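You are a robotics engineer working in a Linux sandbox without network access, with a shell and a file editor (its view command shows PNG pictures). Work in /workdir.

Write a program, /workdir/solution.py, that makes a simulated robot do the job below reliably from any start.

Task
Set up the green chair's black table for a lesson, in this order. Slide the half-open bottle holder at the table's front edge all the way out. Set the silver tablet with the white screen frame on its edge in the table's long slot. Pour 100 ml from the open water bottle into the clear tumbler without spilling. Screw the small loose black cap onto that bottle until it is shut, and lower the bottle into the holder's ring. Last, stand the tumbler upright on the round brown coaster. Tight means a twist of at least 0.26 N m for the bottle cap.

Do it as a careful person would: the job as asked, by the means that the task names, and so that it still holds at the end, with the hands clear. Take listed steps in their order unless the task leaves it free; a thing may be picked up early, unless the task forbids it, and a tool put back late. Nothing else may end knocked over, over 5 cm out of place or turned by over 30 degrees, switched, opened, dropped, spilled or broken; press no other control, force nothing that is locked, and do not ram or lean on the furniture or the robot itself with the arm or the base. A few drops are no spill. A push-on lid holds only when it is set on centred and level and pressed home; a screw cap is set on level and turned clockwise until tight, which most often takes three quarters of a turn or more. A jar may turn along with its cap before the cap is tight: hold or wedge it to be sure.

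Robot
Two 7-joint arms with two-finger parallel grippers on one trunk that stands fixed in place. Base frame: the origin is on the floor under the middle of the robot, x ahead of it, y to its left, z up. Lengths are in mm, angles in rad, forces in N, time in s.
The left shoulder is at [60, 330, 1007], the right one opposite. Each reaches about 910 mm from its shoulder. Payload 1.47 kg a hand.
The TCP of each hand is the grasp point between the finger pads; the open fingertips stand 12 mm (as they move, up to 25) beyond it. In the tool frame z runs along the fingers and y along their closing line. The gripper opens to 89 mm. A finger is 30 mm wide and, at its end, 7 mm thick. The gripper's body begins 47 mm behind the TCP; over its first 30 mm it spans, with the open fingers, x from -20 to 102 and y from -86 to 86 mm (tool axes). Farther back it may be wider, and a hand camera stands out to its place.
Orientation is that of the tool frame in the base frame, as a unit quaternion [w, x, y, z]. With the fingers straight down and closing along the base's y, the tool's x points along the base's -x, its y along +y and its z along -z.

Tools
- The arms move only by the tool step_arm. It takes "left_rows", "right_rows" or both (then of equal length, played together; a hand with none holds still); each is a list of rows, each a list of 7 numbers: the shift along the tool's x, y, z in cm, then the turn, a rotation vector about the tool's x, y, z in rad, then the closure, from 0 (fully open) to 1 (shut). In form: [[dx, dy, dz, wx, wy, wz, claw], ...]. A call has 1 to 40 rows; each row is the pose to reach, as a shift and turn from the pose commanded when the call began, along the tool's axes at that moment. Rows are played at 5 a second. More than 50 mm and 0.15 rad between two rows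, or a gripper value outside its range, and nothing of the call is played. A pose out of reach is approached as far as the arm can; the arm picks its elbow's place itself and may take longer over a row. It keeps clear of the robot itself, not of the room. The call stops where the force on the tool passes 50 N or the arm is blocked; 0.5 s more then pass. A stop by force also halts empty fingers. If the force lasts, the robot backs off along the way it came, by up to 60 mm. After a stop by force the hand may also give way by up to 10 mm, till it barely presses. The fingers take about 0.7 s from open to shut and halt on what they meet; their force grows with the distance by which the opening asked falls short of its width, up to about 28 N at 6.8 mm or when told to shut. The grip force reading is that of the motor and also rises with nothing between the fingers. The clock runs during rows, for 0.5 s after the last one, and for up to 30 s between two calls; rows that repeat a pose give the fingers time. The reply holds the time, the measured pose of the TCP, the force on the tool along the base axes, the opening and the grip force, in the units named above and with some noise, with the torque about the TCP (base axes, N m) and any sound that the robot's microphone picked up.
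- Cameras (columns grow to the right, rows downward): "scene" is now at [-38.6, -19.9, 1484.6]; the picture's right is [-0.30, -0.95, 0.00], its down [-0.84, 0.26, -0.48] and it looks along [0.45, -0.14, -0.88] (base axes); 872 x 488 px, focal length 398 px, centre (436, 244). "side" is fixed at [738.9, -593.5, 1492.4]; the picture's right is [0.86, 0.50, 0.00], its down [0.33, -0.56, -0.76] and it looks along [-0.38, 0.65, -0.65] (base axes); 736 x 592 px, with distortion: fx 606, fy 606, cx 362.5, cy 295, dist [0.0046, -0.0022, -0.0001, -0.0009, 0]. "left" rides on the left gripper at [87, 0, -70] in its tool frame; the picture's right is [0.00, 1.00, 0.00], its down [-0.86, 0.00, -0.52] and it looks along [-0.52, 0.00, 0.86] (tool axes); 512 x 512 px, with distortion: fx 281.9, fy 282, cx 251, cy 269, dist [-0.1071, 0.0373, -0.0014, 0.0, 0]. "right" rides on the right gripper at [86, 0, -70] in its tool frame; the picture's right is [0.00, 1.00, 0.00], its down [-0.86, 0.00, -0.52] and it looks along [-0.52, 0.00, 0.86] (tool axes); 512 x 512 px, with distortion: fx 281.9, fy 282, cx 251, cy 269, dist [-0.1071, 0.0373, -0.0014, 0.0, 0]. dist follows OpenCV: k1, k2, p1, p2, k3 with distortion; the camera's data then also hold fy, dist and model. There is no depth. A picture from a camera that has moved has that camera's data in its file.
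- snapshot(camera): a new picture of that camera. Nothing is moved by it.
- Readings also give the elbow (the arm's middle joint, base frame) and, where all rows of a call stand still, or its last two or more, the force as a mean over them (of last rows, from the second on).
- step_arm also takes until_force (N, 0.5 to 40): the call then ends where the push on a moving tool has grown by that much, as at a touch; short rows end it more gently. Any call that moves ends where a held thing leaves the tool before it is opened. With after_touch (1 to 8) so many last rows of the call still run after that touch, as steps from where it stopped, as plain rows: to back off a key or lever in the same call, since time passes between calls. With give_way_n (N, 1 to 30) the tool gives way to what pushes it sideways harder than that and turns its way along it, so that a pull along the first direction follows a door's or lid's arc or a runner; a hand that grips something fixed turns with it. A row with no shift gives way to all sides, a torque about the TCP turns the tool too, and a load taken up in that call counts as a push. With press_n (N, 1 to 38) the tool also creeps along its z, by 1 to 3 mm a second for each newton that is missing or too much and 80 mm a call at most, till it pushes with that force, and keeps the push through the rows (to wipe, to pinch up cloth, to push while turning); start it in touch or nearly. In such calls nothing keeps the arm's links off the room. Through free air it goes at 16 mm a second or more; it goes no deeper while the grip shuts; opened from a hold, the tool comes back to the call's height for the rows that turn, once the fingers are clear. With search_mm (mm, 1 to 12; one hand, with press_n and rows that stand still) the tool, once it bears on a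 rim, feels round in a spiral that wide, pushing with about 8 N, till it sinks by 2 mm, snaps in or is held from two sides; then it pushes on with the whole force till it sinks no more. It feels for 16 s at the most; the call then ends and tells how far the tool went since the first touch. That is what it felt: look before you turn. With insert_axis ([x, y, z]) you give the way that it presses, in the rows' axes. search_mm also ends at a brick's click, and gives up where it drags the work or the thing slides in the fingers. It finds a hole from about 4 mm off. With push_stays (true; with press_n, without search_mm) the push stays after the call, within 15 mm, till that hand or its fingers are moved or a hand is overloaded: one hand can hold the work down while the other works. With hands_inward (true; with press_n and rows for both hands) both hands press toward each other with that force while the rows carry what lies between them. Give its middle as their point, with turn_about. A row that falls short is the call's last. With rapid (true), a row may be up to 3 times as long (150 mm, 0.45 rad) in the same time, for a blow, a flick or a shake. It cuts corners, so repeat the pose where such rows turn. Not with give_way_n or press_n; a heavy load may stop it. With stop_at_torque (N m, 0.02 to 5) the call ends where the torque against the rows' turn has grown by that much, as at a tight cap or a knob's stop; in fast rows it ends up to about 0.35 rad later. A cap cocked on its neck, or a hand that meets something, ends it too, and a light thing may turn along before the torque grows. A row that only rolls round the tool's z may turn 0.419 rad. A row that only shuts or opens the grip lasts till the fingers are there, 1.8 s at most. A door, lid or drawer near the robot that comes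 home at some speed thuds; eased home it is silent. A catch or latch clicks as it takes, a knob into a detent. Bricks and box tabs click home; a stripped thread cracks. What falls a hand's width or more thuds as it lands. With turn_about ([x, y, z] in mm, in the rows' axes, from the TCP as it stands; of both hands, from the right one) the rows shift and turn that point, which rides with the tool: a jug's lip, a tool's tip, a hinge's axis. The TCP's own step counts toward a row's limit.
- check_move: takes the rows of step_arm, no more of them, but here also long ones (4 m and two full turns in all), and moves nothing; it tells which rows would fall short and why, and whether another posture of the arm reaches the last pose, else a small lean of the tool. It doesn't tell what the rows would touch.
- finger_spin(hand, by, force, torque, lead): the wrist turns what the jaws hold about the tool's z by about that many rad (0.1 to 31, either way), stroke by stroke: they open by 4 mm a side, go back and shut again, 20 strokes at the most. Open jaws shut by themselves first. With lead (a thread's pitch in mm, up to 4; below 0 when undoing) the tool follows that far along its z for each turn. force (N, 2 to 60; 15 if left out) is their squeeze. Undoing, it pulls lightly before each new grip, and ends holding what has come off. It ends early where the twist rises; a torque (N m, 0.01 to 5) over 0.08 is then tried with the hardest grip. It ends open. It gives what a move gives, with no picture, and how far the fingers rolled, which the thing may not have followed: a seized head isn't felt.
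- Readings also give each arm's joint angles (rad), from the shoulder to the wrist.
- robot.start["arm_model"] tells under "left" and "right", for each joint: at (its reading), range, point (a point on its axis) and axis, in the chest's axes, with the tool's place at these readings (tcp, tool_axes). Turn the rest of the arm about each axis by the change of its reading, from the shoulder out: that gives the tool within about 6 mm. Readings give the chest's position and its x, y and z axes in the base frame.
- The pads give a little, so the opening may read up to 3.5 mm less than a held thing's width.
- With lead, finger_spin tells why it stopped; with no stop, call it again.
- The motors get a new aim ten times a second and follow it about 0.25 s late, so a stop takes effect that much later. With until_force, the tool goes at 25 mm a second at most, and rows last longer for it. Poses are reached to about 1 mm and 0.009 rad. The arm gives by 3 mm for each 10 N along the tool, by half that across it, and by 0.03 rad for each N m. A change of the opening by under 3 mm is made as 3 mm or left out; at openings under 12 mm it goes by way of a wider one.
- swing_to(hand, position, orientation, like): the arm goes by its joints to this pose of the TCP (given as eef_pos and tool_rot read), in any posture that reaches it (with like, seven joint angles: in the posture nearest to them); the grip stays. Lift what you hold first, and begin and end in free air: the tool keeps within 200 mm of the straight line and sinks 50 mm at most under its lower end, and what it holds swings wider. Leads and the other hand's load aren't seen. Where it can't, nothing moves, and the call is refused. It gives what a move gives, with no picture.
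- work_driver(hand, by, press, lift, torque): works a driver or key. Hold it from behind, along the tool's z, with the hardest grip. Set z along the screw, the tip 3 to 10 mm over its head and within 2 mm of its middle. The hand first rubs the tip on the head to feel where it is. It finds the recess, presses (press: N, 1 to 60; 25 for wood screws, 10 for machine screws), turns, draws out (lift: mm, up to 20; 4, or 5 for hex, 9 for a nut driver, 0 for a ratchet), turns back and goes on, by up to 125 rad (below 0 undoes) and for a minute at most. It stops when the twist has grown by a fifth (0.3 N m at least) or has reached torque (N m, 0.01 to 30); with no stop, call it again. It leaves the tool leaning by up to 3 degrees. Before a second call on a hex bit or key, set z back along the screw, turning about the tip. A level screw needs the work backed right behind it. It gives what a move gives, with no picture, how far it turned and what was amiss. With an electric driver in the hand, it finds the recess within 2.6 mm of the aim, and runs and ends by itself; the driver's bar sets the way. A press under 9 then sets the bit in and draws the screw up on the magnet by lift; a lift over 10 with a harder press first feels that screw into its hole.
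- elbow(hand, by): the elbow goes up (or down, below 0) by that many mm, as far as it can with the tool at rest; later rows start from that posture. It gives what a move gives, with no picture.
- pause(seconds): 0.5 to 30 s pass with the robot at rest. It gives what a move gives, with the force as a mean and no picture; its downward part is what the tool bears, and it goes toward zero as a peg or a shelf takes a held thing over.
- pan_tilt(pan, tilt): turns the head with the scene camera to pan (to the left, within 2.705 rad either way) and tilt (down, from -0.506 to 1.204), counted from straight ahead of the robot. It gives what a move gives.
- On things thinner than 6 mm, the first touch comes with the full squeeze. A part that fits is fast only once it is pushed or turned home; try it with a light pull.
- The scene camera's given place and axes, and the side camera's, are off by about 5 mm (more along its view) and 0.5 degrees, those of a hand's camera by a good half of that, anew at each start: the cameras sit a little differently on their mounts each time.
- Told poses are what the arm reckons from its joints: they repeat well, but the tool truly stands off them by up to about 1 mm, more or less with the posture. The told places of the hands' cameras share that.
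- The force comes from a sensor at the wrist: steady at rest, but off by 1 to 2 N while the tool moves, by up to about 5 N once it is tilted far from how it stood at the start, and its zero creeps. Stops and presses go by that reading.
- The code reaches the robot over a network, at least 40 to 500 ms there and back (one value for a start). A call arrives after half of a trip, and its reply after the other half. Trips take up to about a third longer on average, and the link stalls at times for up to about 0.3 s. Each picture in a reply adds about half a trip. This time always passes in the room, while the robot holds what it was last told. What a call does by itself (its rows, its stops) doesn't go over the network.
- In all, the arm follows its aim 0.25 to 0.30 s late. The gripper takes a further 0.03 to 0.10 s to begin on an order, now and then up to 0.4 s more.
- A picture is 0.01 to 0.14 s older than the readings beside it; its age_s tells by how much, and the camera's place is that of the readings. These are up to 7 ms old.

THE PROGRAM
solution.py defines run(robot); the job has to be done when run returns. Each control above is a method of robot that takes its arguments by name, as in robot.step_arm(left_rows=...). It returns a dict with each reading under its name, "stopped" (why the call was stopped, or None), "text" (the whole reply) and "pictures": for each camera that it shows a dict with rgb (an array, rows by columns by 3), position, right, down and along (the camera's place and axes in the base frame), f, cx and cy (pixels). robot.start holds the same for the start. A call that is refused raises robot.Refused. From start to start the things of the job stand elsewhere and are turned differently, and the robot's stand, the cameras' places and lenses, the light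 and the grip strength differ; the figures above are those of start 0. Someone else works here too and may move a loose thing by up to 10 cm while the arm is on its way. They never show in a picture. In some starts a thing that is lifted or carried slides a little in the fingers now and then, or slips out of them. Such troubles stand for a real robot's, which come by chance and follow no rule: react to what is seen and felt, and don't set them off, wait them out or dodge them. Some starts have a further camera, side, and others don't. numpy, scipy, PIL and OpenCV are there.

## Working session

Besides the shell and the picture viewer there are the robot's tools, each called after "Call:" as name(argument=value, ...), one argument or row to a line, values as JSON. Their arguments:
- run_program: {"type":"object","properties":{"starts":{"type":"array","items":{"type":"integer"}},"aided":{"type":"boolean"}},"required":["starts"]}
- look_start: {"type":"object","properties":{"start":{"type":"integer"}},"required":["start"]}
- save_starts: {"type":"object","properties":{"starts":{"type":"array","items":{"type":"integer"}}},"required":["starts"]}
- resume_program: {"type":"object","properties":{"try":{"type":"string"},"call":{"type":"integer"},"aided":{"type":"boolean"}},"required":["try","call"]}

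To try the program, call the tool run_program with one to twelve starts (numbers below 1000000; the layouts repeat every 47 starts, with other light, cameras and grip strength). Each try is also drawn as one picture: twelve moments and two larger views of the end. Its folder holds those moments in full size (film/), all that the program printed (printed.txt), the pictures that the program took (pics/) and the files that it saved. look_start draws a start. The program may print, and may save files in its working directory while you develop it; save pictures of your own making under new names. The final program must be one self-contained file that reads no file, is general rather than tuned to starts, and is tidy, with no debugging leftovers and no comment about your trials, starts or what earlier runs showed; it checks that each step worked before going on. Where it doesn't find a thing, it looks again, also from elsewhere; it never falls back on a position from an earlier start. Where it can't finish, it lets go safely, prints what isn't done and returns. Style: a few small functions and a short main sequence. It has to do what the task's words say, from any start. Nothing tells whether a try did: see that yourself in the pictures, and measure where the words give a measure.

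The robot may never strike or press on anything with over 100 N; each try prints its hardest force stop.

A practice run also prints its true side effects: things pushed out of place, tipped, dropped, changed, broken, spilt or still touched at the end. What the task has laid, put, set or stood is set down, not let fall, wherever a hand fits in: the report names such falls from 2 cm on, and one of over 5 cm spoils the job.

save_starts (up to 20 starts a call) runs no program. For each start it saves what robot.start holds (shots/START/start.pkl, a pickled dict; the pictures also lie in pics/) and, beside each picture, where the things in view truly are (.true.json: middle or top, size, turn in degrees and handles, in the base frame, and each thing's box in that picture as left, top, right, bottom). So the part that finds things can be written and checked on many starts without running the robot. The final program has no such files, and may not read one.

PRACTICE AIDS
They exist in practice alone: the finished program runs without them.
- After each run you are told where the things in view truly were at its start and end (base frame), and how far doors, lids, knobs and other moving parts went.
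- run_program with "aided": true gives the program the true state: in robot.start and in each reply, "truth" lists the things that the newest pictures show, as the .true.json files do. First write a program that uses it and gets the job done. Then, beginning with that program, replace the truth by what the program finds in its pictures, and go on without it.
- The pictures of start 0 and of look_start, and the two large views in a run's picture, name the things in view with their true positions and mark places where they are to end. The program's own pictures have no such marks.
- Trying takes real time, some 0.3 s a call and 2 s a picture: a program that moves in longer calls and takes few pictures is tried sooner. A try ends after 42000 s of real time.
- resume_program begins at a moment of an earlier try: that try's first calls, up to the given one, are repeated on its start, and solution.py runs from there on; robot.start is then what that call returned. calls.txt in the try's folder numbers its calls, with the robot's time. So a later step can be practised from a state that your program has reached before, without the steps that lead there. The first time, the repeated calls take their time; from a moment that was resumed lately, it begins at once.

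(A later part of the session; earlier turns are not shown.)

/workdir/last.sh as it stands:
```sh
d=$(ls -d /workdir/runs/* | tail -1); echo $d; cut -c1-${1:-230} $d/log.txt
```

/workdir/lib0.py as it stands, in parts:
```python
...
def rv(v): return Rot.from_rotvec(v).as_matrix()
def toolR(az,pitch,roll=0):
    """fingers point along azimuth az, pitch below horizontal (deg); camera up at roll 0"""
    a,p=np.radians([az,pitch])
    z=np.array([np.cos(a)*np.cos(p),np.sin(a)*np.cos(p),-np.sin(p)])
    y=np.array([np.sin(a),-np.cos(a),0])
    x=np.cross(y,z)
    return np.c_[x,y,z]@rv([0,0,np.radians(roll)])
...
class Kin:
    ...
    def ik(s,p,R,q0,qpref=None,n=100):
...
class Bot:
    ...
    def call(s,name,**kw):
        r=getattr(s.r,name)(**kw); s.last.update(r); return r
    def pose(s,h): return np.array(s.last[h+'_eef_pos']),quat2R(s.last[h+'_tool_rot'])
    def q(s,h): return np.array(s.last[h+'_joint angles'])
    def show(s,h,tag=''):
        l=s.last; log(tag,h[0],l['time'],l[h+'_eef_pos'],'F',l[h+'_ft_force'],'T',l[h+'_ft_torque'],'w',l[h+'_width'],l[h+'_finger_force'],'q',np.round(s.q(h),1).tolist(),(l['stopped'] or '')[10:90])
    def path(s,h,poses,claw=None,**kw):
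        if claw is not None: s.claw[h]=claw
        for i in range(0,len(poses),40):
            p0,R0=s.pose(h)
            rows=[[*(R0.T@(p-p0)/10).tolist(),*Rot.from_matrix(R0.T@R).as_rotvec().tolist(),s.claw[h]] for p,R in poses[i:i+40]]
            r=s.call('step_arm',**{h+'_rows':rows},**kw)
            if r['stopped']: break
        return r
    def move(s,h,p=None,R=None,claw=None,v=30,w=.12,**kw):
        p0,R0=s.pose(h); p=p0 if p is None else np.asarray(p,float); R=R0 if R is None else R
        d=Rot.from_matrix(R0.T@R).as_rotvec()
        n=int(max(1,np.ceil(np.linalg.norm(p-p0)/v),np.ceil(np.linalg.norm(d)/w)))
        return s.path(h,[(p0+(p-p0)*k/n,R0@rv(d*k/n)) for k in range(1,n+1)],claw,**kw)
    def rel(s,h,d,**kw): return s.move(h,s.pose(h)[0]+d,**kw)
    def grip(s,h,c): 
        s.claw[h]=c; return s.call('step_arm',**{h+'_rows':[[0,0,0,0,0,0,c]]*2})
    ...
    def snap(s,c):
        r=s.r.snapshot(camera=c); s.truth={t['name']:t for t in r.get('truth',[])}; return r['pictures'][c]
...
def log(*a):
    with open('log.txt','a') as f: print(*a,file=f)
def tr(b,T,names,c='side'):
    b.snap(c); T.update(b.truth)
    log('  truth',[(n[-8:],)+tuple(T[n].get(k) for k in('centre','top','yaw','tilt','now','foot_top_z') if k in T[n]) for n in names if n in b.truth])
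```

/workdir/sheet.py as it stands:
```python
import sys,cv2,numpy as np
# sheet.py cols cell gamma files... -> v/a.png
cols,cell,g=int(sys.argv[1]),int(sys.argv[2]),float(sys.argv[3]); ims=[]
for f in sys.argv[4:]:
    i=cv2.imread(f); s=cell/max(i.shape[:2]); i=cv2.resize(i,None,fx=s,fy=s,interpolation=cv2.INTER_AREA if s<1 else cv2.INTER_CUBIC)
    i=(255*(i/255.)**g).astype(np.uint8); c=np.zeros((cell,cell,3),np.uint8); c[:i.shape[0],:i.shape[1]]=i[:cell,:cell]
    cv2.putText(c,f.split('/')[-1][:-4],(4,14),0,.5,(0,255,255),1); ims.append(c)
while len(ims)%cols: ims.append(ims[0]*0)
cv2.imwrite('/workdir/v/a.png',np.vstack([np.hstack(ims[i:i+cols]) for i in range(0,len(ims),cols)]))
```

```bash
cd /workdir
python - <<'E'
import pickle,numpy as np
m=pickle.load(open('shots/0/start.pkl','rb'))['arm_model']
for h in m: print(h,m[h]['range'])
E
tail -3 runs/015_start0/calls.txt
cat > solution.py <<'E'
import sys; sys.path.insert(0,'/workdir')
from lib0 import *
def run(robot):
    b=Bot(robot); T={}
    r=robot.pause(seconds=.5); b.last.update(r)
    h='left'; b.claw['right']=.1; b.claw['left']=0
    N=('water bottle','bottle cap'); tr(b,T,N); tr(b,T,N,'scene')
    bot=np.array(T['water bottle']['centre']); cap=np.array(T['bottle cap']['centre']); log(T['bottle cap'])
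    b.move('right',np.r_[bot[:2]-[0,3],828],v=5); b.grip('right',1); b.show('right')
    b.rel(h,[0,60,200]); R=toolR(180,90)
    like=np.array([0,.3,0,1.6,0,1.3,-2.])
    for az in (-90,):
        R=toolR(az,90); q,e=b.kin[h].ik(np.r_[cap[:2],1050],R,b.q(h),b.q(h)); log(q.round(2),e)
    b.move(h,np.r_[cap[0],cap[1]+80,1050],R); b.show(h); b.snap(h)
    R=toolR(0,90)
    b.move(h,np.r_[cap[:2],1050],R,claw=.35); b.show(h); b.snap(h)
    b.move(h,np.r_[cap[:2],900]); b.show(h); b.snap(h)
    b.move(h,np.r_[cap[:2],796],v=15,until_force=6); b.show(h); b.snap(h)
    b.grip(h,1); b.show(h); tr(b,T,N); b.snap(h)
    b.move(h,np.r_[cap[:2],1000]); b.show(h); tr(b,T,N); b.snap(h)
    bot=np.array(T['water bottle']['centre'])
    b.move(h,np.r_[bot[:2],1000],toolR(45,90)); b.show(h); tr(b,T,N); b.snap(h); b.snap('right')
    b.move(h,np.r_[bot[:2],978]); b.show(h); tr(b,T,N); b.snap(h); b.snap('right')
    b.move(h,np.r_[bot[:2],950],v=2,until_force=4); b.show(h); tr(b,T,N); b.snap(h); b.snap('right')
E
```

```text
left [[-3.05433, 3.05433], [-2.02458, 2.05949], [-3.05433, 3.05433], [-0.05236, 3.15905], [-3.05433, 3.05433], [-1.65806, 3.10669], [-3.05433, 3.05433]]
right [[-3.05433, 3.05433], [-2.02458, 2.05949], [-3.05433, 3.05433], [-0.05236, 3.15905], [-3.05433, 3.05433], [-1.65806, 3.10669], [-3.05433, 3.05433]]
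196 269.8 s step_arm
197 271.1 s pause
198 271.4 s snapshot
```

```bash
cd /workdir; wc -l runs/015_start0/calls.txt
```

```text
198 runs/015_start0/calls.txt
```

Call:
resume_program(
  try="runs/015_start0",
  call=197,
  aided=true,
)

```text
start 0: the program ran to its end; ended at 312 s after 32 calls; force stops 0; side effects: bottle is still touched; picture: runs/016_start0/film.png
truly, at the start (base frame, mm): green chair bottle holder middle [301.0, 164.0, 759.0], slid to 60.0 (shut 0.0, open 102.0); tablet middle [452.0, -170.0, 775.0], turned -180.0 degrees; green chair tablet slot top [315.0, -85.0, 757.0], turned -89.0 degrees; water bottle middle [489.0, 46.0, 857.0], turned -97.0 degrees; tumbler middle [605.0, 143.0, 816.0], turned 125.0 degrees; green chair bottle holder ring top [276.0, 164.0, 710.0], turned -89.0 degrees; coaster middle [653.0, -83.0, 773.0], turned -95.0 degrees; bottle cap middle [470.0, 150.0, 777.0], turned -90.0 degrees; green chair holder stirrup middle [294.0, 164.0, 724.0], turned to -37.1 degrees (shut -90.0, open 0.0)
truly, at the end (base frame, mm): green chair bottle holder middle [262.0, 159.0, 759.0], slid to 102.0 (shut 0.0, open 102.0); tablet middle [321.0, -127.0, 826.0], turned -180.0 degrees; green chair tablet slot top [320.0, -88.0, 757.0], turned -88.0 degrees; water bottle middle [499.0, 60.0, 857.0], turned -93.0 degrees; tumbler middle [608.0, 143.0, 816.0], turned 126.0 degrees; coaster middle [659.0, -82.0, 773.0], turned -94.0 degrees; green chair table middle [503.0, -22.0, 761.0], turned to -0.0 degrees (shut 0.0, open 268.0); bottle cap middle [473.0, 149.0, 777.0], turned -89.0 degrees; green chair holder stirrup middle [237.0, 159.0, 718.0], turned to -0.0 degrees (shut -90.0,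 open 0.0)
truly, parts that move: green chair bottle holder slides from 0 (shut) to 102 (open) mm: 60 at the start, 60 to 102 on the way, 102 at the end; green chair holder stirrup turns from -90 (shut) to 0 (open) degrees: -37.1 at the start, -37.1 to -0 on the way, -0 at the end; green chair table turns from 0 (shut) to 268 (open) degrees: -0 at the start, -0 to -0 on the way, -0 at the end
```

```bash
cd /workdir; sh last.sh 250; cd runs/016*/pics; python /workdir/sheet.py 4 400 .7 $(ls *_left.png *_right.png | sort -n | tail -12)
```

```text
/workdir/runs/016_start0
  truth [('r bottle', [496.0, 59.0, 857.0], -93.0, 0, [770.0, 944.0]), ('ttle cap', [473.0, 149.0, 777.0], -89.0, 0, [770.0, 785.0])]
  truth [('r bottle', [496.0, 59.0, 857.0], -93.0, 0, [770.0, 944.0]), ('ttle cap', [473.0, 149.0, 777.0], -89.0, 0, [770.0, 785.0])]
{'name': 'bottle cap', 'centre': [473.0, 149.0, 777.0], 'size': [32.0, 32.0, 16.0], 'yaw': -89.0, 'tilt': 0, 'foot_top_z': [770.0, 785.0]}
 r 277.1 [495.8, 56.0, 828.0] F [0.5, -0.2, 0.1] T [0.03, 0.01, 0.11] w 62.4 25.0 q [0.1, 0.7, 0.2, 2.1, 1.8, 1.2, -2.7] 
[-1.04 -0.41  1.23  1.89  0.39  1.4  -1.47] 0.21638115210482772
 l 283.4 [473.5, 228.5, 1050.3] F [-0.1, 0.1, -0.4] T [-0.05, -0.03, 0.01] w 88.8 0.1 q [-1.3, -0.8, 1.1, 2.0, 0.7, 1.6, -1.9] 
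 l 287.6 [472.9, 149.8, 1049.6] F [-0.6, 0.8, -0.2] T [-0.12, -0.1, 0.01] w 57.7 0.1 q [-1.5, -1.1, 1.1, 1.8, 1.0, 1.9, -0.4] 
 l 290.0 [472.9, 149.0, 899.7] F [-0.3, 0.5, -0.2] T [-0.08, -0.06, 0.0] w 57.7 0.1 q [-1.4, -1.3, 1.3, 2.1, 1.2, 1.6, -0.4] 
 l 294.7 [472.4, 149.9, 825.1] F [-1.3, 1.0, 0.7] T [-0.16, -0.09, -0.09] w 57.7 0.3 q [-1.4, -1.3, 1.5, 2.2, 1.3, 1.5, -0.4]  row 6 (left hand): the force on the tool changed by as much as was asked; the c
 l 296.8 [473.5, 148.7, 825.7] F [-0.1, 0.4, -0.5] T [-0.06, -0.03, 0.01] w 0.0 22.4 q [-1.4, -1.4, 1.5, 2.2, 1.3, 1.5, -0.4] 
  truth [('r bottle', [499.0, 60.0, 857.0], -93.0, 0, [770.0, 944.0]), ('ttle cap', [473.0, 149.0, 777.0], -89.0, 0, [770.0, 785.0])]
 l 299.8 [472.6, 149.3, 999.3] F [-0.3, 0.5, -0.6] T [-0.07, -0.07, 0.0] w 0.0 22.6 q [-1.4, -1.2, 1.2, 1.9, 1.0, 1.8, -0.4] 
  truth [('r bottle', [499.0, 60.0, 857.0], -93.0, 0, [770.0, 944.0]), ('ttle cap', [473.0, 149.0, 777.0], -89.0, 0, [770.0, 785.0])]
 l 303.1 [499.1, 59.7, 999.3] F [0.0, 0.6, -0.2] T [-0.09, -0.03, 0.0] w 0.0 23.0 q [-1.5, -1.2, 1.2, 1.7, 1.2, 1.9, 0.6] 
  truth [('r bottle', [499.0, 60.0, 857.0], -93.0, 0, [770.0, 944.0]), ('ttle cap', [473.0, 149.0, 777.0], -89.0, 0, [770.0, 785.0])]
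 l 305.7 [499.0, 60.7, 978.3] F [-0.3, 0.1, -0.1] T [-0.02, -0.07, 0.01] w 0.0 22.7 q [-1.5, -1.3, 1.2, 1.7, 1.2, 1.9, 0.6] 
  truth [('r bottle', [499.0, 60.0, 857.0], -93.0, 0, [770.0, 944.0]), ('ttle cap', [473.0, 149.0, 777.0], -89.0, 0, [770.0, 785.0])]
 l 309.9 [499.0, 60.1, 967.7] F [-0.1, 0.2, 0.2] T [-0.06, -0.01, 0.01] w 0.0 21.5 q [-1.5, -1.3, 1.2, 1.7, 1.2, 1.8, 0.6]  row 9 (left hand): the force on the tool changed by as much as was asked; the c
  truth [('r bottle', [499.0, 60.0, 857.0], -93.0, 0, [770.0, 944.0]), ('ttle cap', [473.0, 149.0, 777.0], -89.0, 0, [770.0, 785.0])]
```

View /workdir/v/a.png

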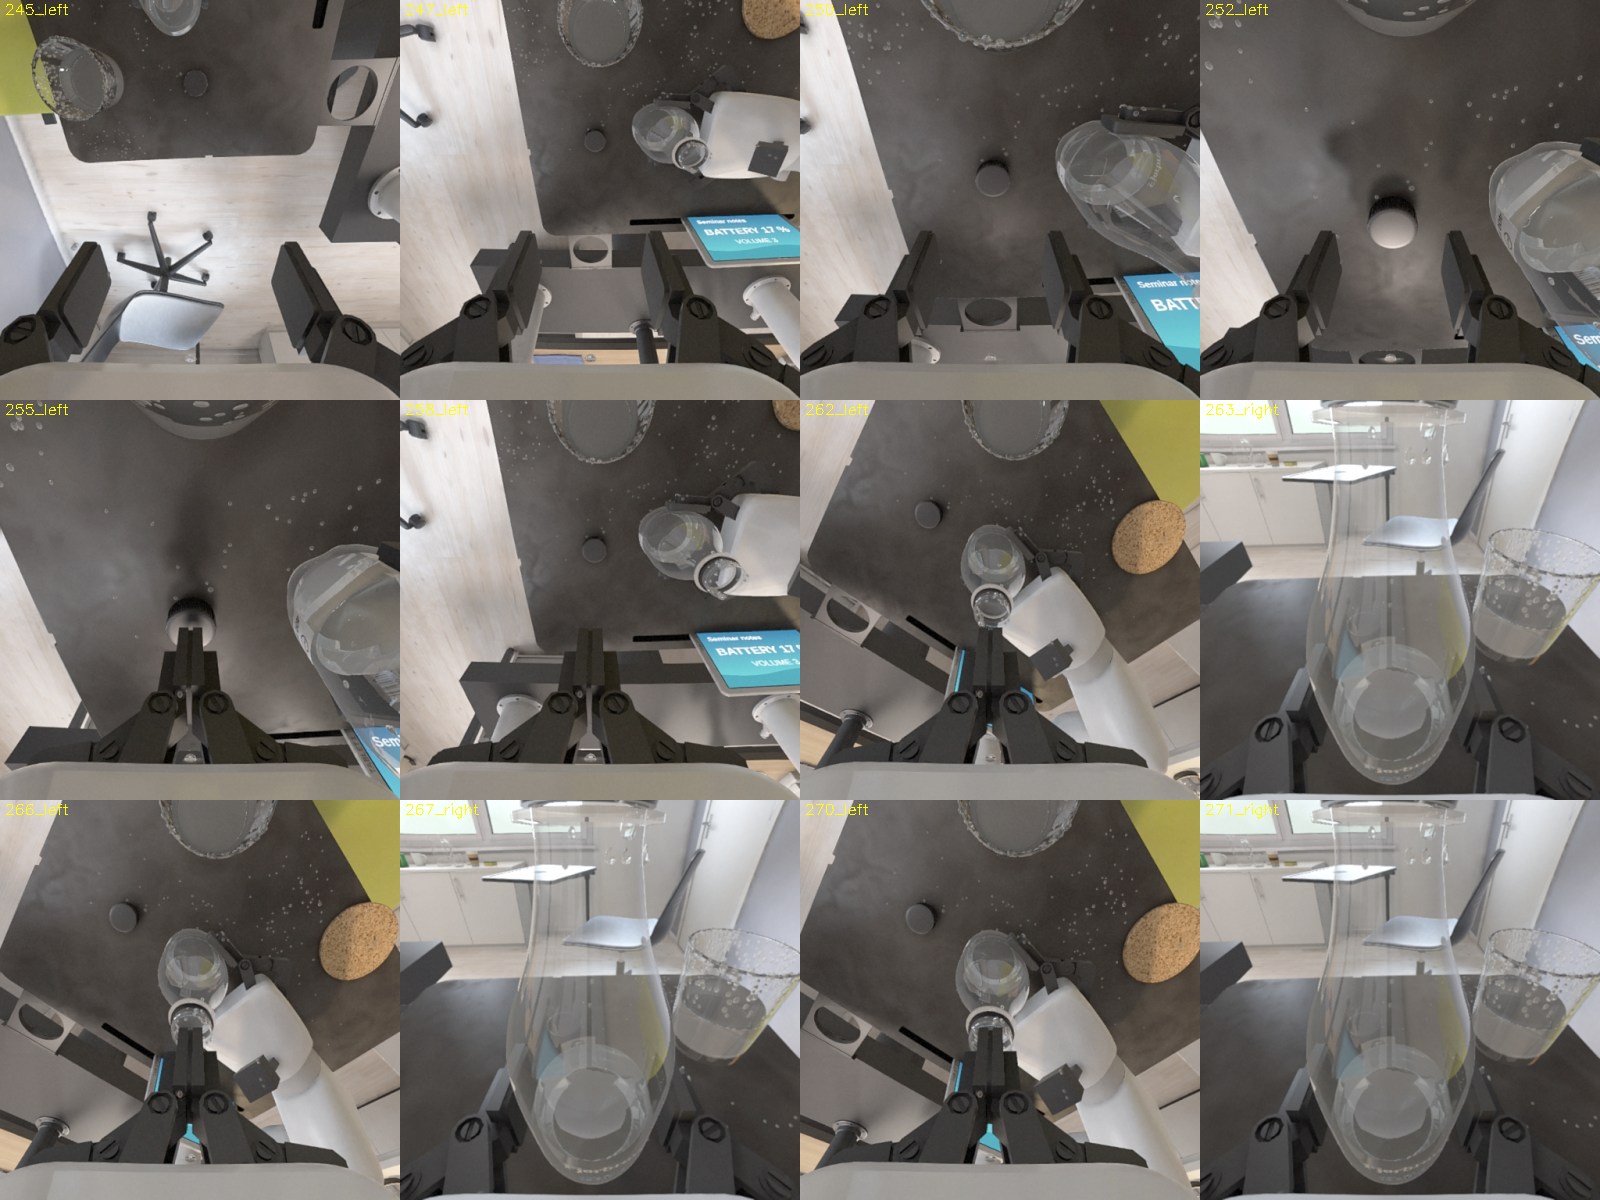

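```bash
cd /workdir; cat > solution.py <<'E'
import sys; sys.path.insert(0,'/workdir')
from lib0 import *
def run(robot):
    b=Bot(robot); T={}
    r=robot.pause(seconds=.5); b.last.update(r)
    h='left'; b.claw['right']=1; b.claw['left']=1
    N=('water bottle','bottle cap'); tr(b,T,N)
    bot=np.array(T['water bottle']['centre']); cap=np.array(T['bottle cap']['centre'])
    b.rel(h,[0,0,40]); R=toolR(90,90)
    b.move(h,np.r_[cap[:2],1000],R,claw=.45); b.show(h)
    b.move(h,np.r_[cap[:2],830]); b.show(h)
    b.move(h,np.r_[cap[:2],796],v=15,until_force=6); b.show(h); b.snap(h)
    b.grip(h,1); b.show(h); tr(b,T,N); b.snap(h)
    b.move(h,np.r_[cap[:2],1000]); b.show(h); tr(b,T,N); b.snap(h)
    bot=np.array(T['water bottle']['centre'])
    b.move(h,np.r_[bot[:2],1000],toolR(45,90)); b.show(h); tr(b,T,N); b.snap(h)
    b.move(h,np.r_[bot[:2],978]); b.show(h); tr(b,T,N); b.snap(h); b.snap('right')
    b.move(h,np.r_[bot[:2],945],v=2,until_force=4); b.show(h); tr(b,T,N); b.snap(h); b.snap('right')
    r=b.call('finger_spin',hand=h,by=12,force=20,torque=.35,lead=3); log(r['text'][:600].split('time')[0]); log([l for l in r['text'].split('\n') if not l.startswith(('left_','right_','chest','head'))]); b.show(h); b.show('right'); tr(b,T,N); b.snap(h); b.snap('right')
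    log(T['water bottle'],T['bottle cap'])
E
```

```text
(no output)
```

```bash
cd /workdir; tail -3 runs/016_start0/calls.txt
```

```text
227 310.2 s snapshot
228 310.8 s snapshot
229 311.3 s snapshot
```

Call:
resume_program(
  try="runs/016_start0",
  call=229,
  aided=true,
)

```text
start 0: the program ran to its end; ended at 381 s after 28 calls; force stops 0; side effects: bottle is still touched; picture: runs/017_start0/film.png
truly, at the start (base frame, mm): green chair bottle holder middle [301.0, 164.0, 759.0], slid to 60.0 (shut 0.0, open 102.0); tablet middle [452.0, -170.0, 775.0], turned -180.0 degrees; green chair tablet slot top [315.0, -85.0, 757.0], turned -89.0 degrees; water bottle middle [489.0, 46.0, 857.0], turned -97.0 degrees; tumbler middle [605.0, 143.0, 816.0], turned 125.0 degrees; green chair bottle holder ring top [276.0, 164.0, 710.0], turned -89.0 degrees; coaster middle [653.0, -83.0, 773.0], turned -95.0 degrees; bottle cap middle [470.0, 150.0, 777.0], turned -90.0 degrees; green chair holder stirrup middle [294.0, 164.0, 724.0], turned to -37.1 degrees (shut -90.0, open 0.0)
truly, at the end (base frame, mm): green chair bottle holder middle [262.0, 160.0, 759.0], slid to 102.0 (shut 0.0, open 102.0); tablet middle [321.0, -126.0, 826.0], turned -180.0 degrees; green chair tablet slot top [320.0, -87.0, 757.0], turned -88.0 degrees; water bottle middle [499.0, 60.0, 857.0], turned -93.0 degrees; tumbler middle [608.0, 144.0, 816.0], turned 126.0 degrees; green chair bottle holder ring top [237.0, 159.0, 710.0], turned -88.0 degrees; coaster middle [659.0, -82.0, 773.0], turned -94.0 degrees; bottle cap middle [499.0, 60.0, 940.0], turned -101.0 degrees; green chair table middle [503.0, -21.0, 761.0], turned to -0.0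 degrees (shut 0.0, open 268.0); green chair holder stirrup middle [237.0, 159.0, 718.0], turned to -0.0 degrees (shut -90.0, open 0.0)
truly, parts that move: green chair bottle holder slides from 0 (shut) to 102 (open) mm: 60 at the start, 60 to 102 on the way, 102 at the end; green chair holder stirrup turns from -90 (shut) to 0 (open) degrees: -37.1 at the start, -37.1 to -0 on the way, -0 at the end; green chair table turns from 0 (shut) to 268 (open) degrees: -0 at the start, -0 to -0 on the way, -0 at the end; green chair table bracket turns from 0 (shut) to -100 (open) degrees: 1 at the start, 1 to 1 on the way, 1 at the end
```

```bash
cd /workdir; sh last.sh 600; cd runs/017*/pics; python /workdir/sheet.py 4 350 .7 $(ls *_left.png *_right.png | sort -n | tail -8)
```

```text
/workdir/runs/017_start0
  truth [('r bottle', [499.0, 60.0, 857.0], -93.0, 0, [770.0, 944.0]), ('ttle cap', [473.0, 149.0, 777.0], -89.0, 0, [770.0, 785.0])]
 l 316.8 [472.6, 149.4, 1000.0] F [-0.1, -0.2, -0.7] T [0.01, -0.03, 0.02] w 49.3 0.1 q [-1.5, -1.3, 1.1, 1.9, 1.2, 1.9, 1.1] 
 l 318.8 [473.1, 149.6, 829.5] F [-0.3, 0.6, -0.5] T [-0.09, -0.06, -0.01] w 49.3 0.0 q [-1.4, -1.6, 1.4, 2.2, 1.5, 1.7, 1.1] 
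 l 321.0 [472.8, 148.8, 796.1] F [-0.2, 0.2, -0.3] T [-0.04, -0.04, 0.0] w 48.7 0.1 q [-1.4, -1.6, 1.5, 2.2, 1.5, 1.7, 1.1] 
 l 323.0 [472.8, 148.9, 796.4] F [-0.1, 0.2, -0.5] T [-0.03, -0.02, 0.01] w 31.6 27.6 q [-1.4, -1.6, 1.5, 2.2, 1.5, 1.7, 1.1] 
  truth [('r bottle', [499.0, 59.0, 857.0], -93.0, 0, [770.0, 944.0]), ('ttle cap', [473.0, 149.0, 777.0], -89.0, 0, [770.0, 785.0])]
 l 326.3 [473.0, 149.1, 1000.3] F [0.0, 0.4, -0.9] T [-0.07, -0.01, -0.01] w 31.6 28.1 q [-1.5, -1.4, 1.1, 1.9, 1.2, 1.9, 1.1] 
  truth [('r bottle', [499.0, 60.0, 857.0], -93.0, 0, [770.0, 944.0]), ('ttle cap', [473.0, 149.0, 981.0], -89.0, 0, [973.0, 989.0])]
 l 329.6 [499.4, 59.0, 999.2] F [0.0, 0.2, -0.6] T [-0.02, -0.03, 0.01] w 31.6 27.9 q [-1.5, -1.2, 1.2, 1.7, 1.2, 1.9, 0.6] 
  truth [('r bottle', [499.0, 59.0, 857.0], -93.0, 0, [770.0, 944.0]), ('ttle cap', [500.0, 59.0, 980.0], -134.0, 0, [972.0, 988.0])]
 l 331.7 [498.7, 60.5, 977.9] F [-0.2, 0.4, -0.6] T [-0.06, -0.06, 0.01] w 31.6 28.1 q [-1.5, -1.3, 1.2, 1.7, 1.2, 1.8, 0.6] 
  truth [('r bottle', [499.0, 60.0, 857.0], -93.0, 0, [770.0, 944.0]), ('ttle cap', [499.0, 61.0, 959.0], -134.0, 0, [951.0, 967.0])]
 l 335.3 [498.6, 60.4, 971.0] F [-0.4, 0.3, -0.1] T [-0.06, -0.05, 0.0] w 31.6 27.8 q [-1.5, -1.3, 1.2, 1.7, 1.2, 1.8, 0.6]  row 7 (left hand): the force on the tool changed by as much as was asked; the c
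  truth [('r bottle', [499.0, 60.0, 857.0], -93.0, 0, [770.0, 944.0]), ('ttle cap', [499.0, 61.0, 952.0], -134.0, 0, [944.0, 960.0])]

['time: 379.0', 'fingers rolled: 12.008', 'strokes: 5']
 l 379.0 [497.6, 59.6, 965.7] F [-0.1, 0.7, -0.4] T [-0.1, -0.05, -0.01] w 47.6 0.0 q [-1.5, -0.4, 1.8, 1.8, 0.4, 1.2, -1.6] 
 r 379.0 [497.0, 55.1, 827.9] F [0.0, 0.3, -0.3] T [0.12, 0.04, 0.11] w 62.4 25.2 q [0.1, 0.7, 0.2, 2.1, 1.8, 1.2, -2.7] 
  truth [('r bottle', [499.0, 60.0, 857.0], -93.0, 0, [770.0, 944.0]), ('ttle cap', [499.0, 60.0, 940.0], -101.0, 0, [933.0, 948.0])]
{'name': 'water bottle', 'centre': [499.0, 60.0, 857.0], 'size': [71.0, 69.0, 174.0], 'yaw': -93.0, 'tilt': 0, 'foot_top_z': [770.0, 944.0]} {'name': 'bottle cap', 'centre': [499.0, 60.0, 940.0], 'size': [32.0, 32.0, 16.0], 'yaw': -101.0, 'tilt': 0, 'foot_top_z': [933.0, 948.0]}
```

View /workdir/v/a.png

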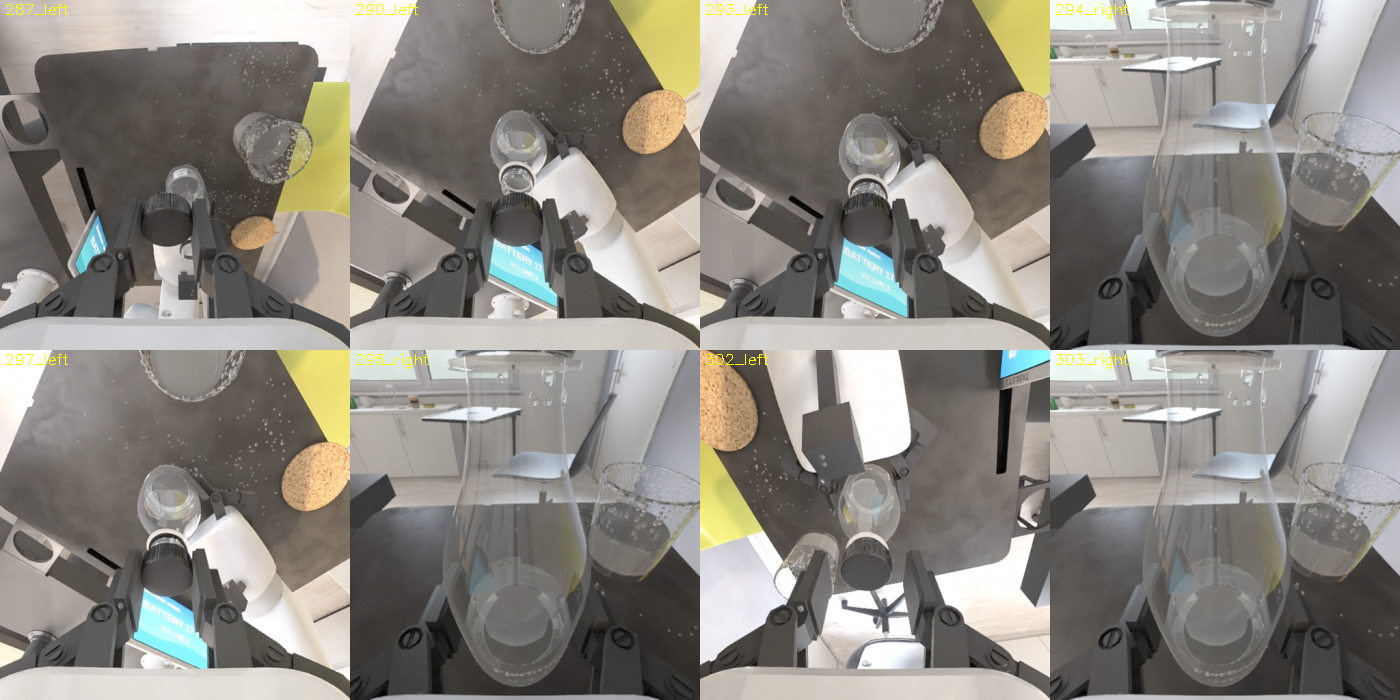

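```bash
cd /workdir; cat > solution.py <<'E'
import sys; sys.path.insert(0,'/workdir')
from lib0 import *
def run(robot):
    b=Bot(robot); T={}
    r=robot.pause(seconds=.5); b.last.update(r)
    h='left'; b.claw['right']=1; b.claw['left']=.47
    N=('water bottle','bottle cap'); tr(b,T,N)
    bot=np.array(T['water bottle']['centre'])
    b.move(h,np.r_[bot[:2],958]); b.show(h)
    for i in range(3):
        r=b.call('finger_spin',hand=h,by=6,force=20,torque=.35,lead=3);  log([l for l in r['text'].split('\n') if not l.startswith(('left_','right_','chest','head'))],r['stopped'],[k for k in r if not k.startswith(('left_','right_'))]); b.show(h); b.show('right'); tr(b,T,N); b.snap(h)
    b.grip(h,1); b.show(h); p,R=b.pose(h)
    for k in range(1,8):
        b.move(h,p,R@rv([0,0,.04*k])); b.show(h); b.show('right'); tr(b,T,N)
E
tail -1 runs/017_start0/calls.txt
```

```text
257 380.3 s snapshot
```

Call:
resume_program(
  try="runs/017_start0",
  call=257,
  aided=true,
)

```text
start 0: the program ran to its end; ended at 447 s after 27 calls; force stops 0; side effects: bottle is still touched; bottle/cap is still touched; picture: runs/018_start0/film.png
truly, at the start (base frame, mm): green chair bottle holder middle [301.0, 164.0, 759.0], slid to 60.0 (shut 0.0, open 102.0); tablet middle [452.0, -170.0, 775.0], turned -180.0 degrees; green chair tablet slot top [315.0, -85.0, 757.0], turned -89.0 degrees; water bottle middle [489.0, 46.0, 857.0], turned -97.0 degrees; tumbler middle [605.0, 143.0, 816.0], turned 125.0 degrees; green chair bottle holder ring top [276.0, 164.0, 710.0], turned -89.0 degrees; coaster middle [653.0, -83.0, 773.0], turned -95.0 degrees; bottle cap middle [470.0, 150.0, 777.0], turned -90.0 degrees; green chair holder stirrup middle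 [294.0, 164.0, 724.0], turned to -37.1 degrees (shut -90.0, open 0.0)
truly, at the end (base frame, mm): green chair bottle holder middle [262.0, 160.0, 759.0], slid to 102.0 (shut 0.0, open 102.0); tablet middle [321.0, -126.0, 826.0], turned -180.0 degrees; green chair tablet slot top [320.0, -87.0, 757.0], turned -88.0 degrees; water bottle middle [499.0, 59.0, 857.0], turned -94.0 degrees; tumbler middle [608.0, 144.0, 816.0], turned 126.0 degrees; green chair bottle holder ring top [237.0, 159.0, 710.0], turned -88.0 degrees; coaster middle [659.0, -82.0, 773.0], turned -94.0 degrees; bottle cap middle [499.0, 59.0, 940.0], turned -177.0 degrees; green chair table middle [503.0, -21.0, 761.0], turned to -0.0 degrees (shut 0.0, open 268.0); green chair holder stirrup middle [237.0, 159.0, 718.0], turned to -0.0 degrees (shut -90.0, open 0.0)
truly, parts that move: green chair bottle holder slides from 0 (shut) to 102 (open) mm: 60 at the start, 60 to 102 on the way, 102 at the end; green chair holder stirrup turns from -90 (shut) to 0 (open) degrees: -37.1 at the start, -37.1 to -0 on the way, -0 at the end; green chair table turns from 0 (shut) to 268 (open) degrees: -0 at the start, -0 to -0 on the way, -0 at the end
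```

```bash
cd /workdir; sh last.sh 400
```

```text
/workdir/runs/018_start0
  truth [('r bottle', [499.0, 60.0, 857.0], -93.0, 0, [770.0, 944.0]), ('ttle cap', [499.0, 60.0, 940.0], -102.0, 0, [933.0, 948.0])]
 l 383.6 [498.4, 60.3, 957.9] F [-0.2, 0.5, -0.6] T [-0.07, -0.05, 0.0] w 47.6 0.2 q [-1.5, -0.4, 1.8, 1.9, 0.5, 1.2, -1.6] 
['time: 406.7', 'fingers rolled: 1.1', 'strokes: 3', 'stopped: the twist at the wrist rose to the torque asked for'] the twist at the wrist rose to the torque asked for ['stopped', 'text', 'time', 'chest position', 'chest axes', 'head pan, tilt', 'fingers rolled', 'strokes', 'truth', 'pictures']
 l 406.7 [498.3, 59.7, 957.6] F [0.0, 0.5, -0.1] T [-0.07, -0.03, 0.01] w 47.6 0.1 q [-1.4, -0.8, 1.6, 1.8, 0.8, 1.4, 0.1] at the wrist rose to the torque asked for
 r 406.7 [497.1, 54.8, 827.9] F [0.1, 0.4, -0.3] T [0.08, 0.03, 0.07] w 62.4 25.0 q [0.1, 0.7, 0.2, 2.1, 1.8, 1.2, -2.7] at the wrist rose to the torque asked for
  truth [('r bottle', [499.0, 60.0, 857.0], -93.0, 0, [770.0, 944.0]), ('ttle cap', [499.0, 60.0, 940.0], -171.0, 0, [932.0, 948.0])]
['time: 419.9', 'fingers rolled: 0.035', 'strokes: 2', 'stopped: the twist at the wrist rose to the torque asked for'] the twist at the wrist rose to the torque asked for ['stopped', 'text', 'time', 'chest position', 'chest axes', 'head pan, tilt', 'fingers rolled', 'strokes', 'truth', 'pictures']
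 l 419.9 [498.4, 59.6, 957.7] F [-0.3, 0.4, 0.1] T [-0.06, -0.06, 0.0] w 47.6 0.0 q [-1.4, -0.8, 1.6, 1.8, 0.8, 1.4, 0.1] at the wrist rose to the torque asked for
 r 419.9 [497.1, 54.9, 827.9] F [0.0, 0.4, -0.5] T [0.08, 0.01, 0.07] w 62.4 24.5 q [0.1, 0.7, 0.2, 2.1, 1.8, 1.2, -2.7] at the wrist rose to the torque asked for
  truth [('r bottle', [499.0, 60.0, 857.0], -93.0, 0, [770.0, 944.0]), ('ttle cap', [499.0, 60.0, 940.0], -174.0, 0, [932.0, 948.0])]
['time: 433.2', 'fingers rolled: 0.035', 'strokes: 2', 'stopped: the twist at the wrist rose to the torque asked for'] the twist at the wrist rose to the torque asked for ['stopped', 'text', 'time', 'chest position', 'chest axes', 'head pan, tilt', 'fingers rolled', 'strokes', 'truth', 'pictures']
 l 433.2 [498.3, 59.5, 957.8] F [0.0, 0.6, -0.3] T [-0.08, -0.02, 0.0] w 47.9 0.1 q [-1.4, -0.8, 1.6, 1.8, 0.8, 1.4, 0.0] at the wrist rose to the torque asked for
 r 433.2 [497.0, 54.9, 827.9] F [-0.1, 0.3, -0.4] T [0.04, 0.02, 0.06] w 62.4 24.2 q [0.1, 0.7, 0.2, 2.1, 1.8, 1.2, -2.7] at the wrist rose to the torque asked for
  truth [('r bottle', [499.0, 60.0, 857.0], -93.0, 0, [770.0, 944.0]), ('ttle cap', [499.0, 60.0, 940.0], -174.0, 0, [932.0, 948.0])]
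 l 435.9 [498.3, 59.5, 957.8] F [-0.1, 0.7, 0.1] T [-0.05, -0.06, 0.01] w 31.6 28.1 q [-1.4, -0.8, 1.6, 1.8, 0.8, 1.4, 0.0] 
 l 436.9 [498.5, 59.6, 957.8] F [0.3, -0.4, -0.4] T [-0.02, -0.07, 0.47] w 31.6 27.9 q [-1.4, -0.7, 1.6, 1.8, 0.8, 1.3, 0.0] 
 r 436.9 [497.4, 54.7, 827.9] F [-0.1, 0.7, -0.3] T [-0.01, 0.0, -0.38] w 62.4 25.3 q [0.1, 0.7, 0.2, 2.1, 1.8, 1.2, -2.8] 
  truth [('r bottle', [499.0, 59.0, 857.0], -93.0, 0, [770.0, 944.0]), ('ttle cap', [499.0, 59.0, 940.0], -176.0, 0, [932.0, 948.0])]
 l 438.5 [497.9, 60.1, 957.9] F [1.0, -0.9, 0.6] T [-0.07, -0.1, 0.82] w 31.6 27.9 q [-1.4, -0.7, 1.6, 1.8, 0.8, 1.3, -0.0] 
 r 438.5 [497.3, 55.0, 827.9] F [-0.6, 1.4, -0.2] T [-0.05, -0.1, -0.8] w 62.4 25.0 q [0.1, 0.6, 0.2, 2.1, 1.8, 1.2, -2.8] 
  truth [('r bottle', [499.0, 60.0, 857.0], -94.0, 0, [770.0, 944.0]), ('ttle cap', [499.0, 60.0, 940.0], -177.0, 0, [932.0, 948.0])]
 l 440.0 [497.9, 59.2, 957.9] F [0.2, 0.5, -0.4] T [-0.06, -0.05, 0.69] w 31.9 28.1 q [-1.4, -0.7, 1.6, 1.8, 0.7, 1.3, -0.1] 
 r 440.0 [497.6, 54.4, 828.0] F [0.3, 0.1, 0.1] T [0.06, 0.02, -0.67] w 62.4 24.8 q [0.1, 0.7, 0.2, 2.1, 1.8, 1.2, -2.8] 
  truth [('r bottle', [500.0, 59.0, 857.0], -94.0, 0, [770.0, 944.0]), ('ttle cap', [500.0, 59.0, 940.0], -177.0, 0, [932.0, 948.0])]
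 l 441.6 [499.0, 58.9, 958.0] F [-1.3, 0.9, 0.2] T [-0.06, 0.07, 0.62] w 31.9 27.5 q [-1.4, -0.7, 1.6, 1.8, 0.7, 1.3, -0.1] 
 r 441.6 [497.4, 54.5, 828.0] F [1.2, -0.3, 1.0] T [0.03, 0.11, -0.59] w 62.4 25.0 q [0.1, 0.7, 0.2, 2.1, 1.8, 1.2, -2.8] 
  truth [('r bottle', [500.0, 59.0, 857.0], -94.0, 0, [770.0, 945.0]), ('ttle cap', [500.0, 59.0, 940.0], -177.0, 0, [932.0, 948.0])]
 l 443.1 [498.2, 59.6, 958.0] F [0.3, 0.3, 1.6] T [-0.08, -0.07, 0.8] w 31.9 28.1 q [-1.4, -0.7, 1.6, 1.8, 0.7, 1.3, -0.1] 
 r 443.1 [497.2, 54.8, 828.0] F [0.7, 0.1, 0.0] T [-0.01, -0.02, -0.75] w 62.4 25.3 q [0.1, 0.6, 0.2, 2.1, 1.8, 1.2, -2.8] 
  truth [('r bottle', [499.0, 59.0, 857.0], -94.0, 0, [770.0, 944.0]), ('ttle cap', [499.0, 59.0, 940.0], -177.0, 0, [932.0, 948.0])]
 l 444.6 [498.5, 59.5, 958.0] F [0.1, 0.4, 2.9] T [-0.1, -0.01, 0.73] w 31.9 27.6 q [-1.4, -0.7, 1.6, 1.8, 0.7, 1.3, -0.2] 
 r 444.6 [497.2, 54.8, 827.9] F [0.2, 0.6, -0.2] T [0.04, 0.02, -0.7] w 62.4 24.9 q [0.1, 0.6, 0.2, 2.1, 1.8, 1.2, -2.8] 
  truth [('r bottle', [499.0, 59.0, 857.0], -94.0, 0, [770.0, 944.0]), ('ttle cap', [499.0, 59.0, 940.0], -177.0, 0, [932.0, 948.0])]
 l 446.1 [497.8, 59.7, 958.0] F [1.3, 0.3, 2.5] T [-0.1, -0.06, 0.69] w 31.6 27.3 q [-1.4, -0.7, 1.6, 1.8, 0.7, 1.3, -0.2] 
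 r 446.1 [497.2, 54.7, 828.2] F [-0.2, 0.5, 0.1] T [-0.02, -0.05, -0.63] w 62.4 24.6 q [0.1, 0.6, 0.2, 2.1, 1.8, 1.2, -2.8] 
  truth [('r bottle', [499.0, 59.0, 857.0], -94.0, 0, [770.0, 944.0]), ('ttle cap', [499.0, 59.0, 940.0], -177.0, 0, [932.0, 948.0])]
```

```bash
cd /workdir
cat > solution.py <<'E'
import sys; sys.path.insert(0,'/workdir')
from lib0 import *
def run(robot):
    b=Bot(robot); T={}
    r=robot.pause(seconds=.5); b.last.update(r)
    h='left'; b.claw['right']=1; b.claw['left']=1
    N=('water bottle','green chair bottle holder ring','green chair bottle holder','tumbler','coaster'); tr(b,T,N); tr(b,T,N,'scene')
    b.grip(h,.45); b.rel(h,[0,0,-6]); b.grip(h,1); b.show(h)
    b.grip('right',0); b.rel('right',[0,-120,20]); b.show('right')
    b.rel(h,[0,0,20],v=5); b.show(h); tr(b,T,N); b.snap(h)
    ring=np.array(T['green chair bottle holder ring']['centre'] if 'centre' in T['green chair bottle holder ring'] else T['green chair bottle holder ring']['top'])
    z=b.pose(h)[0][2]
    b.move(h,np.r_[ring[:2],z],toolR(0,90),v=20); b.show(h); tr(b,T,N); b.snap(h)
    b.move(h,np.r_[ring[:2],z-90],v=4,until_force=3); b.show(h); tr(b,T,N); b.snap(h)
    b.grip(h,.3); b.rel(h,[0,0,100]); b.show(h); tr(b,T,N); b.snap(h)
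    b.move(h,[330,380,1120]); b.show(h)
    h='right'; tum=np.array(T['tumbler']['centre']); coa=np.array(T['coaster']['centre'])
    R=toolR(50,45); p=np.r_[tum[:2],848]
    b.rel(h,[0,0,100]); b.move(h,p-R[:,2]*120,R); b.show(h); b.snap(h)
    b.move(h,p-R[:,2]*50); b.show(h); b.snap(h)
    b.move(h,p,v=5,until_force=3); b.show(h); b.snap(h); tr(b,T,N)
    b.grip(h,1); b.show(h); b.snap(h); tr(b,T,N)
    b.rel(h,[0,0,20],v=5); b.show(h); b.snap(h); tr(b,T,N)
    b.move(h,np.r_[coa[:2],868],toolR(30,45),v=15); b.show(h); b.snap(h); tr(b,T,N)
    b.rel(h,[0,0,-20],v=3,until_force=3); b.show(h); tr(b,T,N)
    b.grip(h,0); b.rel(h,-b.pose(h)[1][:,2]*120,v=15); b.show(h); b.snap(h); tr(b,T,N)
E
tail -1 runs/018_start0/calls.txt
```

```text
284 446.5 s snapshot
```

Call:
resume_program(
  try="runs/018_start0",
  call=270,
  aided=true,
)

```text
start 0: the program ran to its end; ended at 496 s after 45 calls; force stops 0; side effects: none; picture: runs/019_start0/film.png
truly, at the start (base frame, mm): green chair bottle holder middle [301.0, 164.0, 759.0], slid to 60.0 (shut 0.0, open 102.0); tablet middle [452.0, -170.0, 775.0], turned -180.0 degrees; green chair tablet slot top [315.0, -85.0, 757.0], turned -89.0 degrees; water bottle middle [489.0, 46.0, 857.0], turned -97.0 degrees; tumbler middle [605.0, 143.0, 816.0], turned 125.0 degrees; green chair bottle holder ring top [276.0, 164.0, 710.0], turned -89.0 degrees; coaster middle [653.0, -83.0, 773.0], turned -95.0 degrees; bottle cap middle [470.0, 150.0, 777.0], turned -90.0 degrees; green chair holder stirrup middle [294.0, 164.0, 724.0], turned to -37.1 degrees (shut -90.0, open 0.0)
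truly, at the end (base frame, mm): green chair bottle holder middle [262.0, 160.0, 759.0], slid to 102.0 (shut 0.0, open 102.0); tablet middle [321.0, -126.0, 826.0], turned -179.0 degrees; green chair tablet slot top [320.0, -87.0, 757.0], turned -88.0 degrees; water bottle middle [236.0, 157.0, 797.0], turned -93.0 degrees; tumbler middle [661.0, -83.0, 822.0], turned 106.0 degrees; coaster middle [659.0, -80.0, 773.0], turned -94.0 degrees; green chair table middle [503.0, -21.0, 761.0], turned to -0.0 degrees (shut 0.0, open 268.0); bottle cap middle [236.0, 157.0, 880.0], turned -175.0 degrees
truly, parts that move: green chair bottle holder slides from 0 (shut) to 102 (open) mm: 60 at the start, 60 to 102 on the way, 102 at the end; green chair holder stirrup turns from -90 (shut) to 0 (open) degrees: -37.1 at the start, -37.1 to -0 on the way, -0 at the end; green chair table turns from 0 (shut) to 268 (open) degrees: -0 at the start, -0 to -0 on the way, -0 at the end
```

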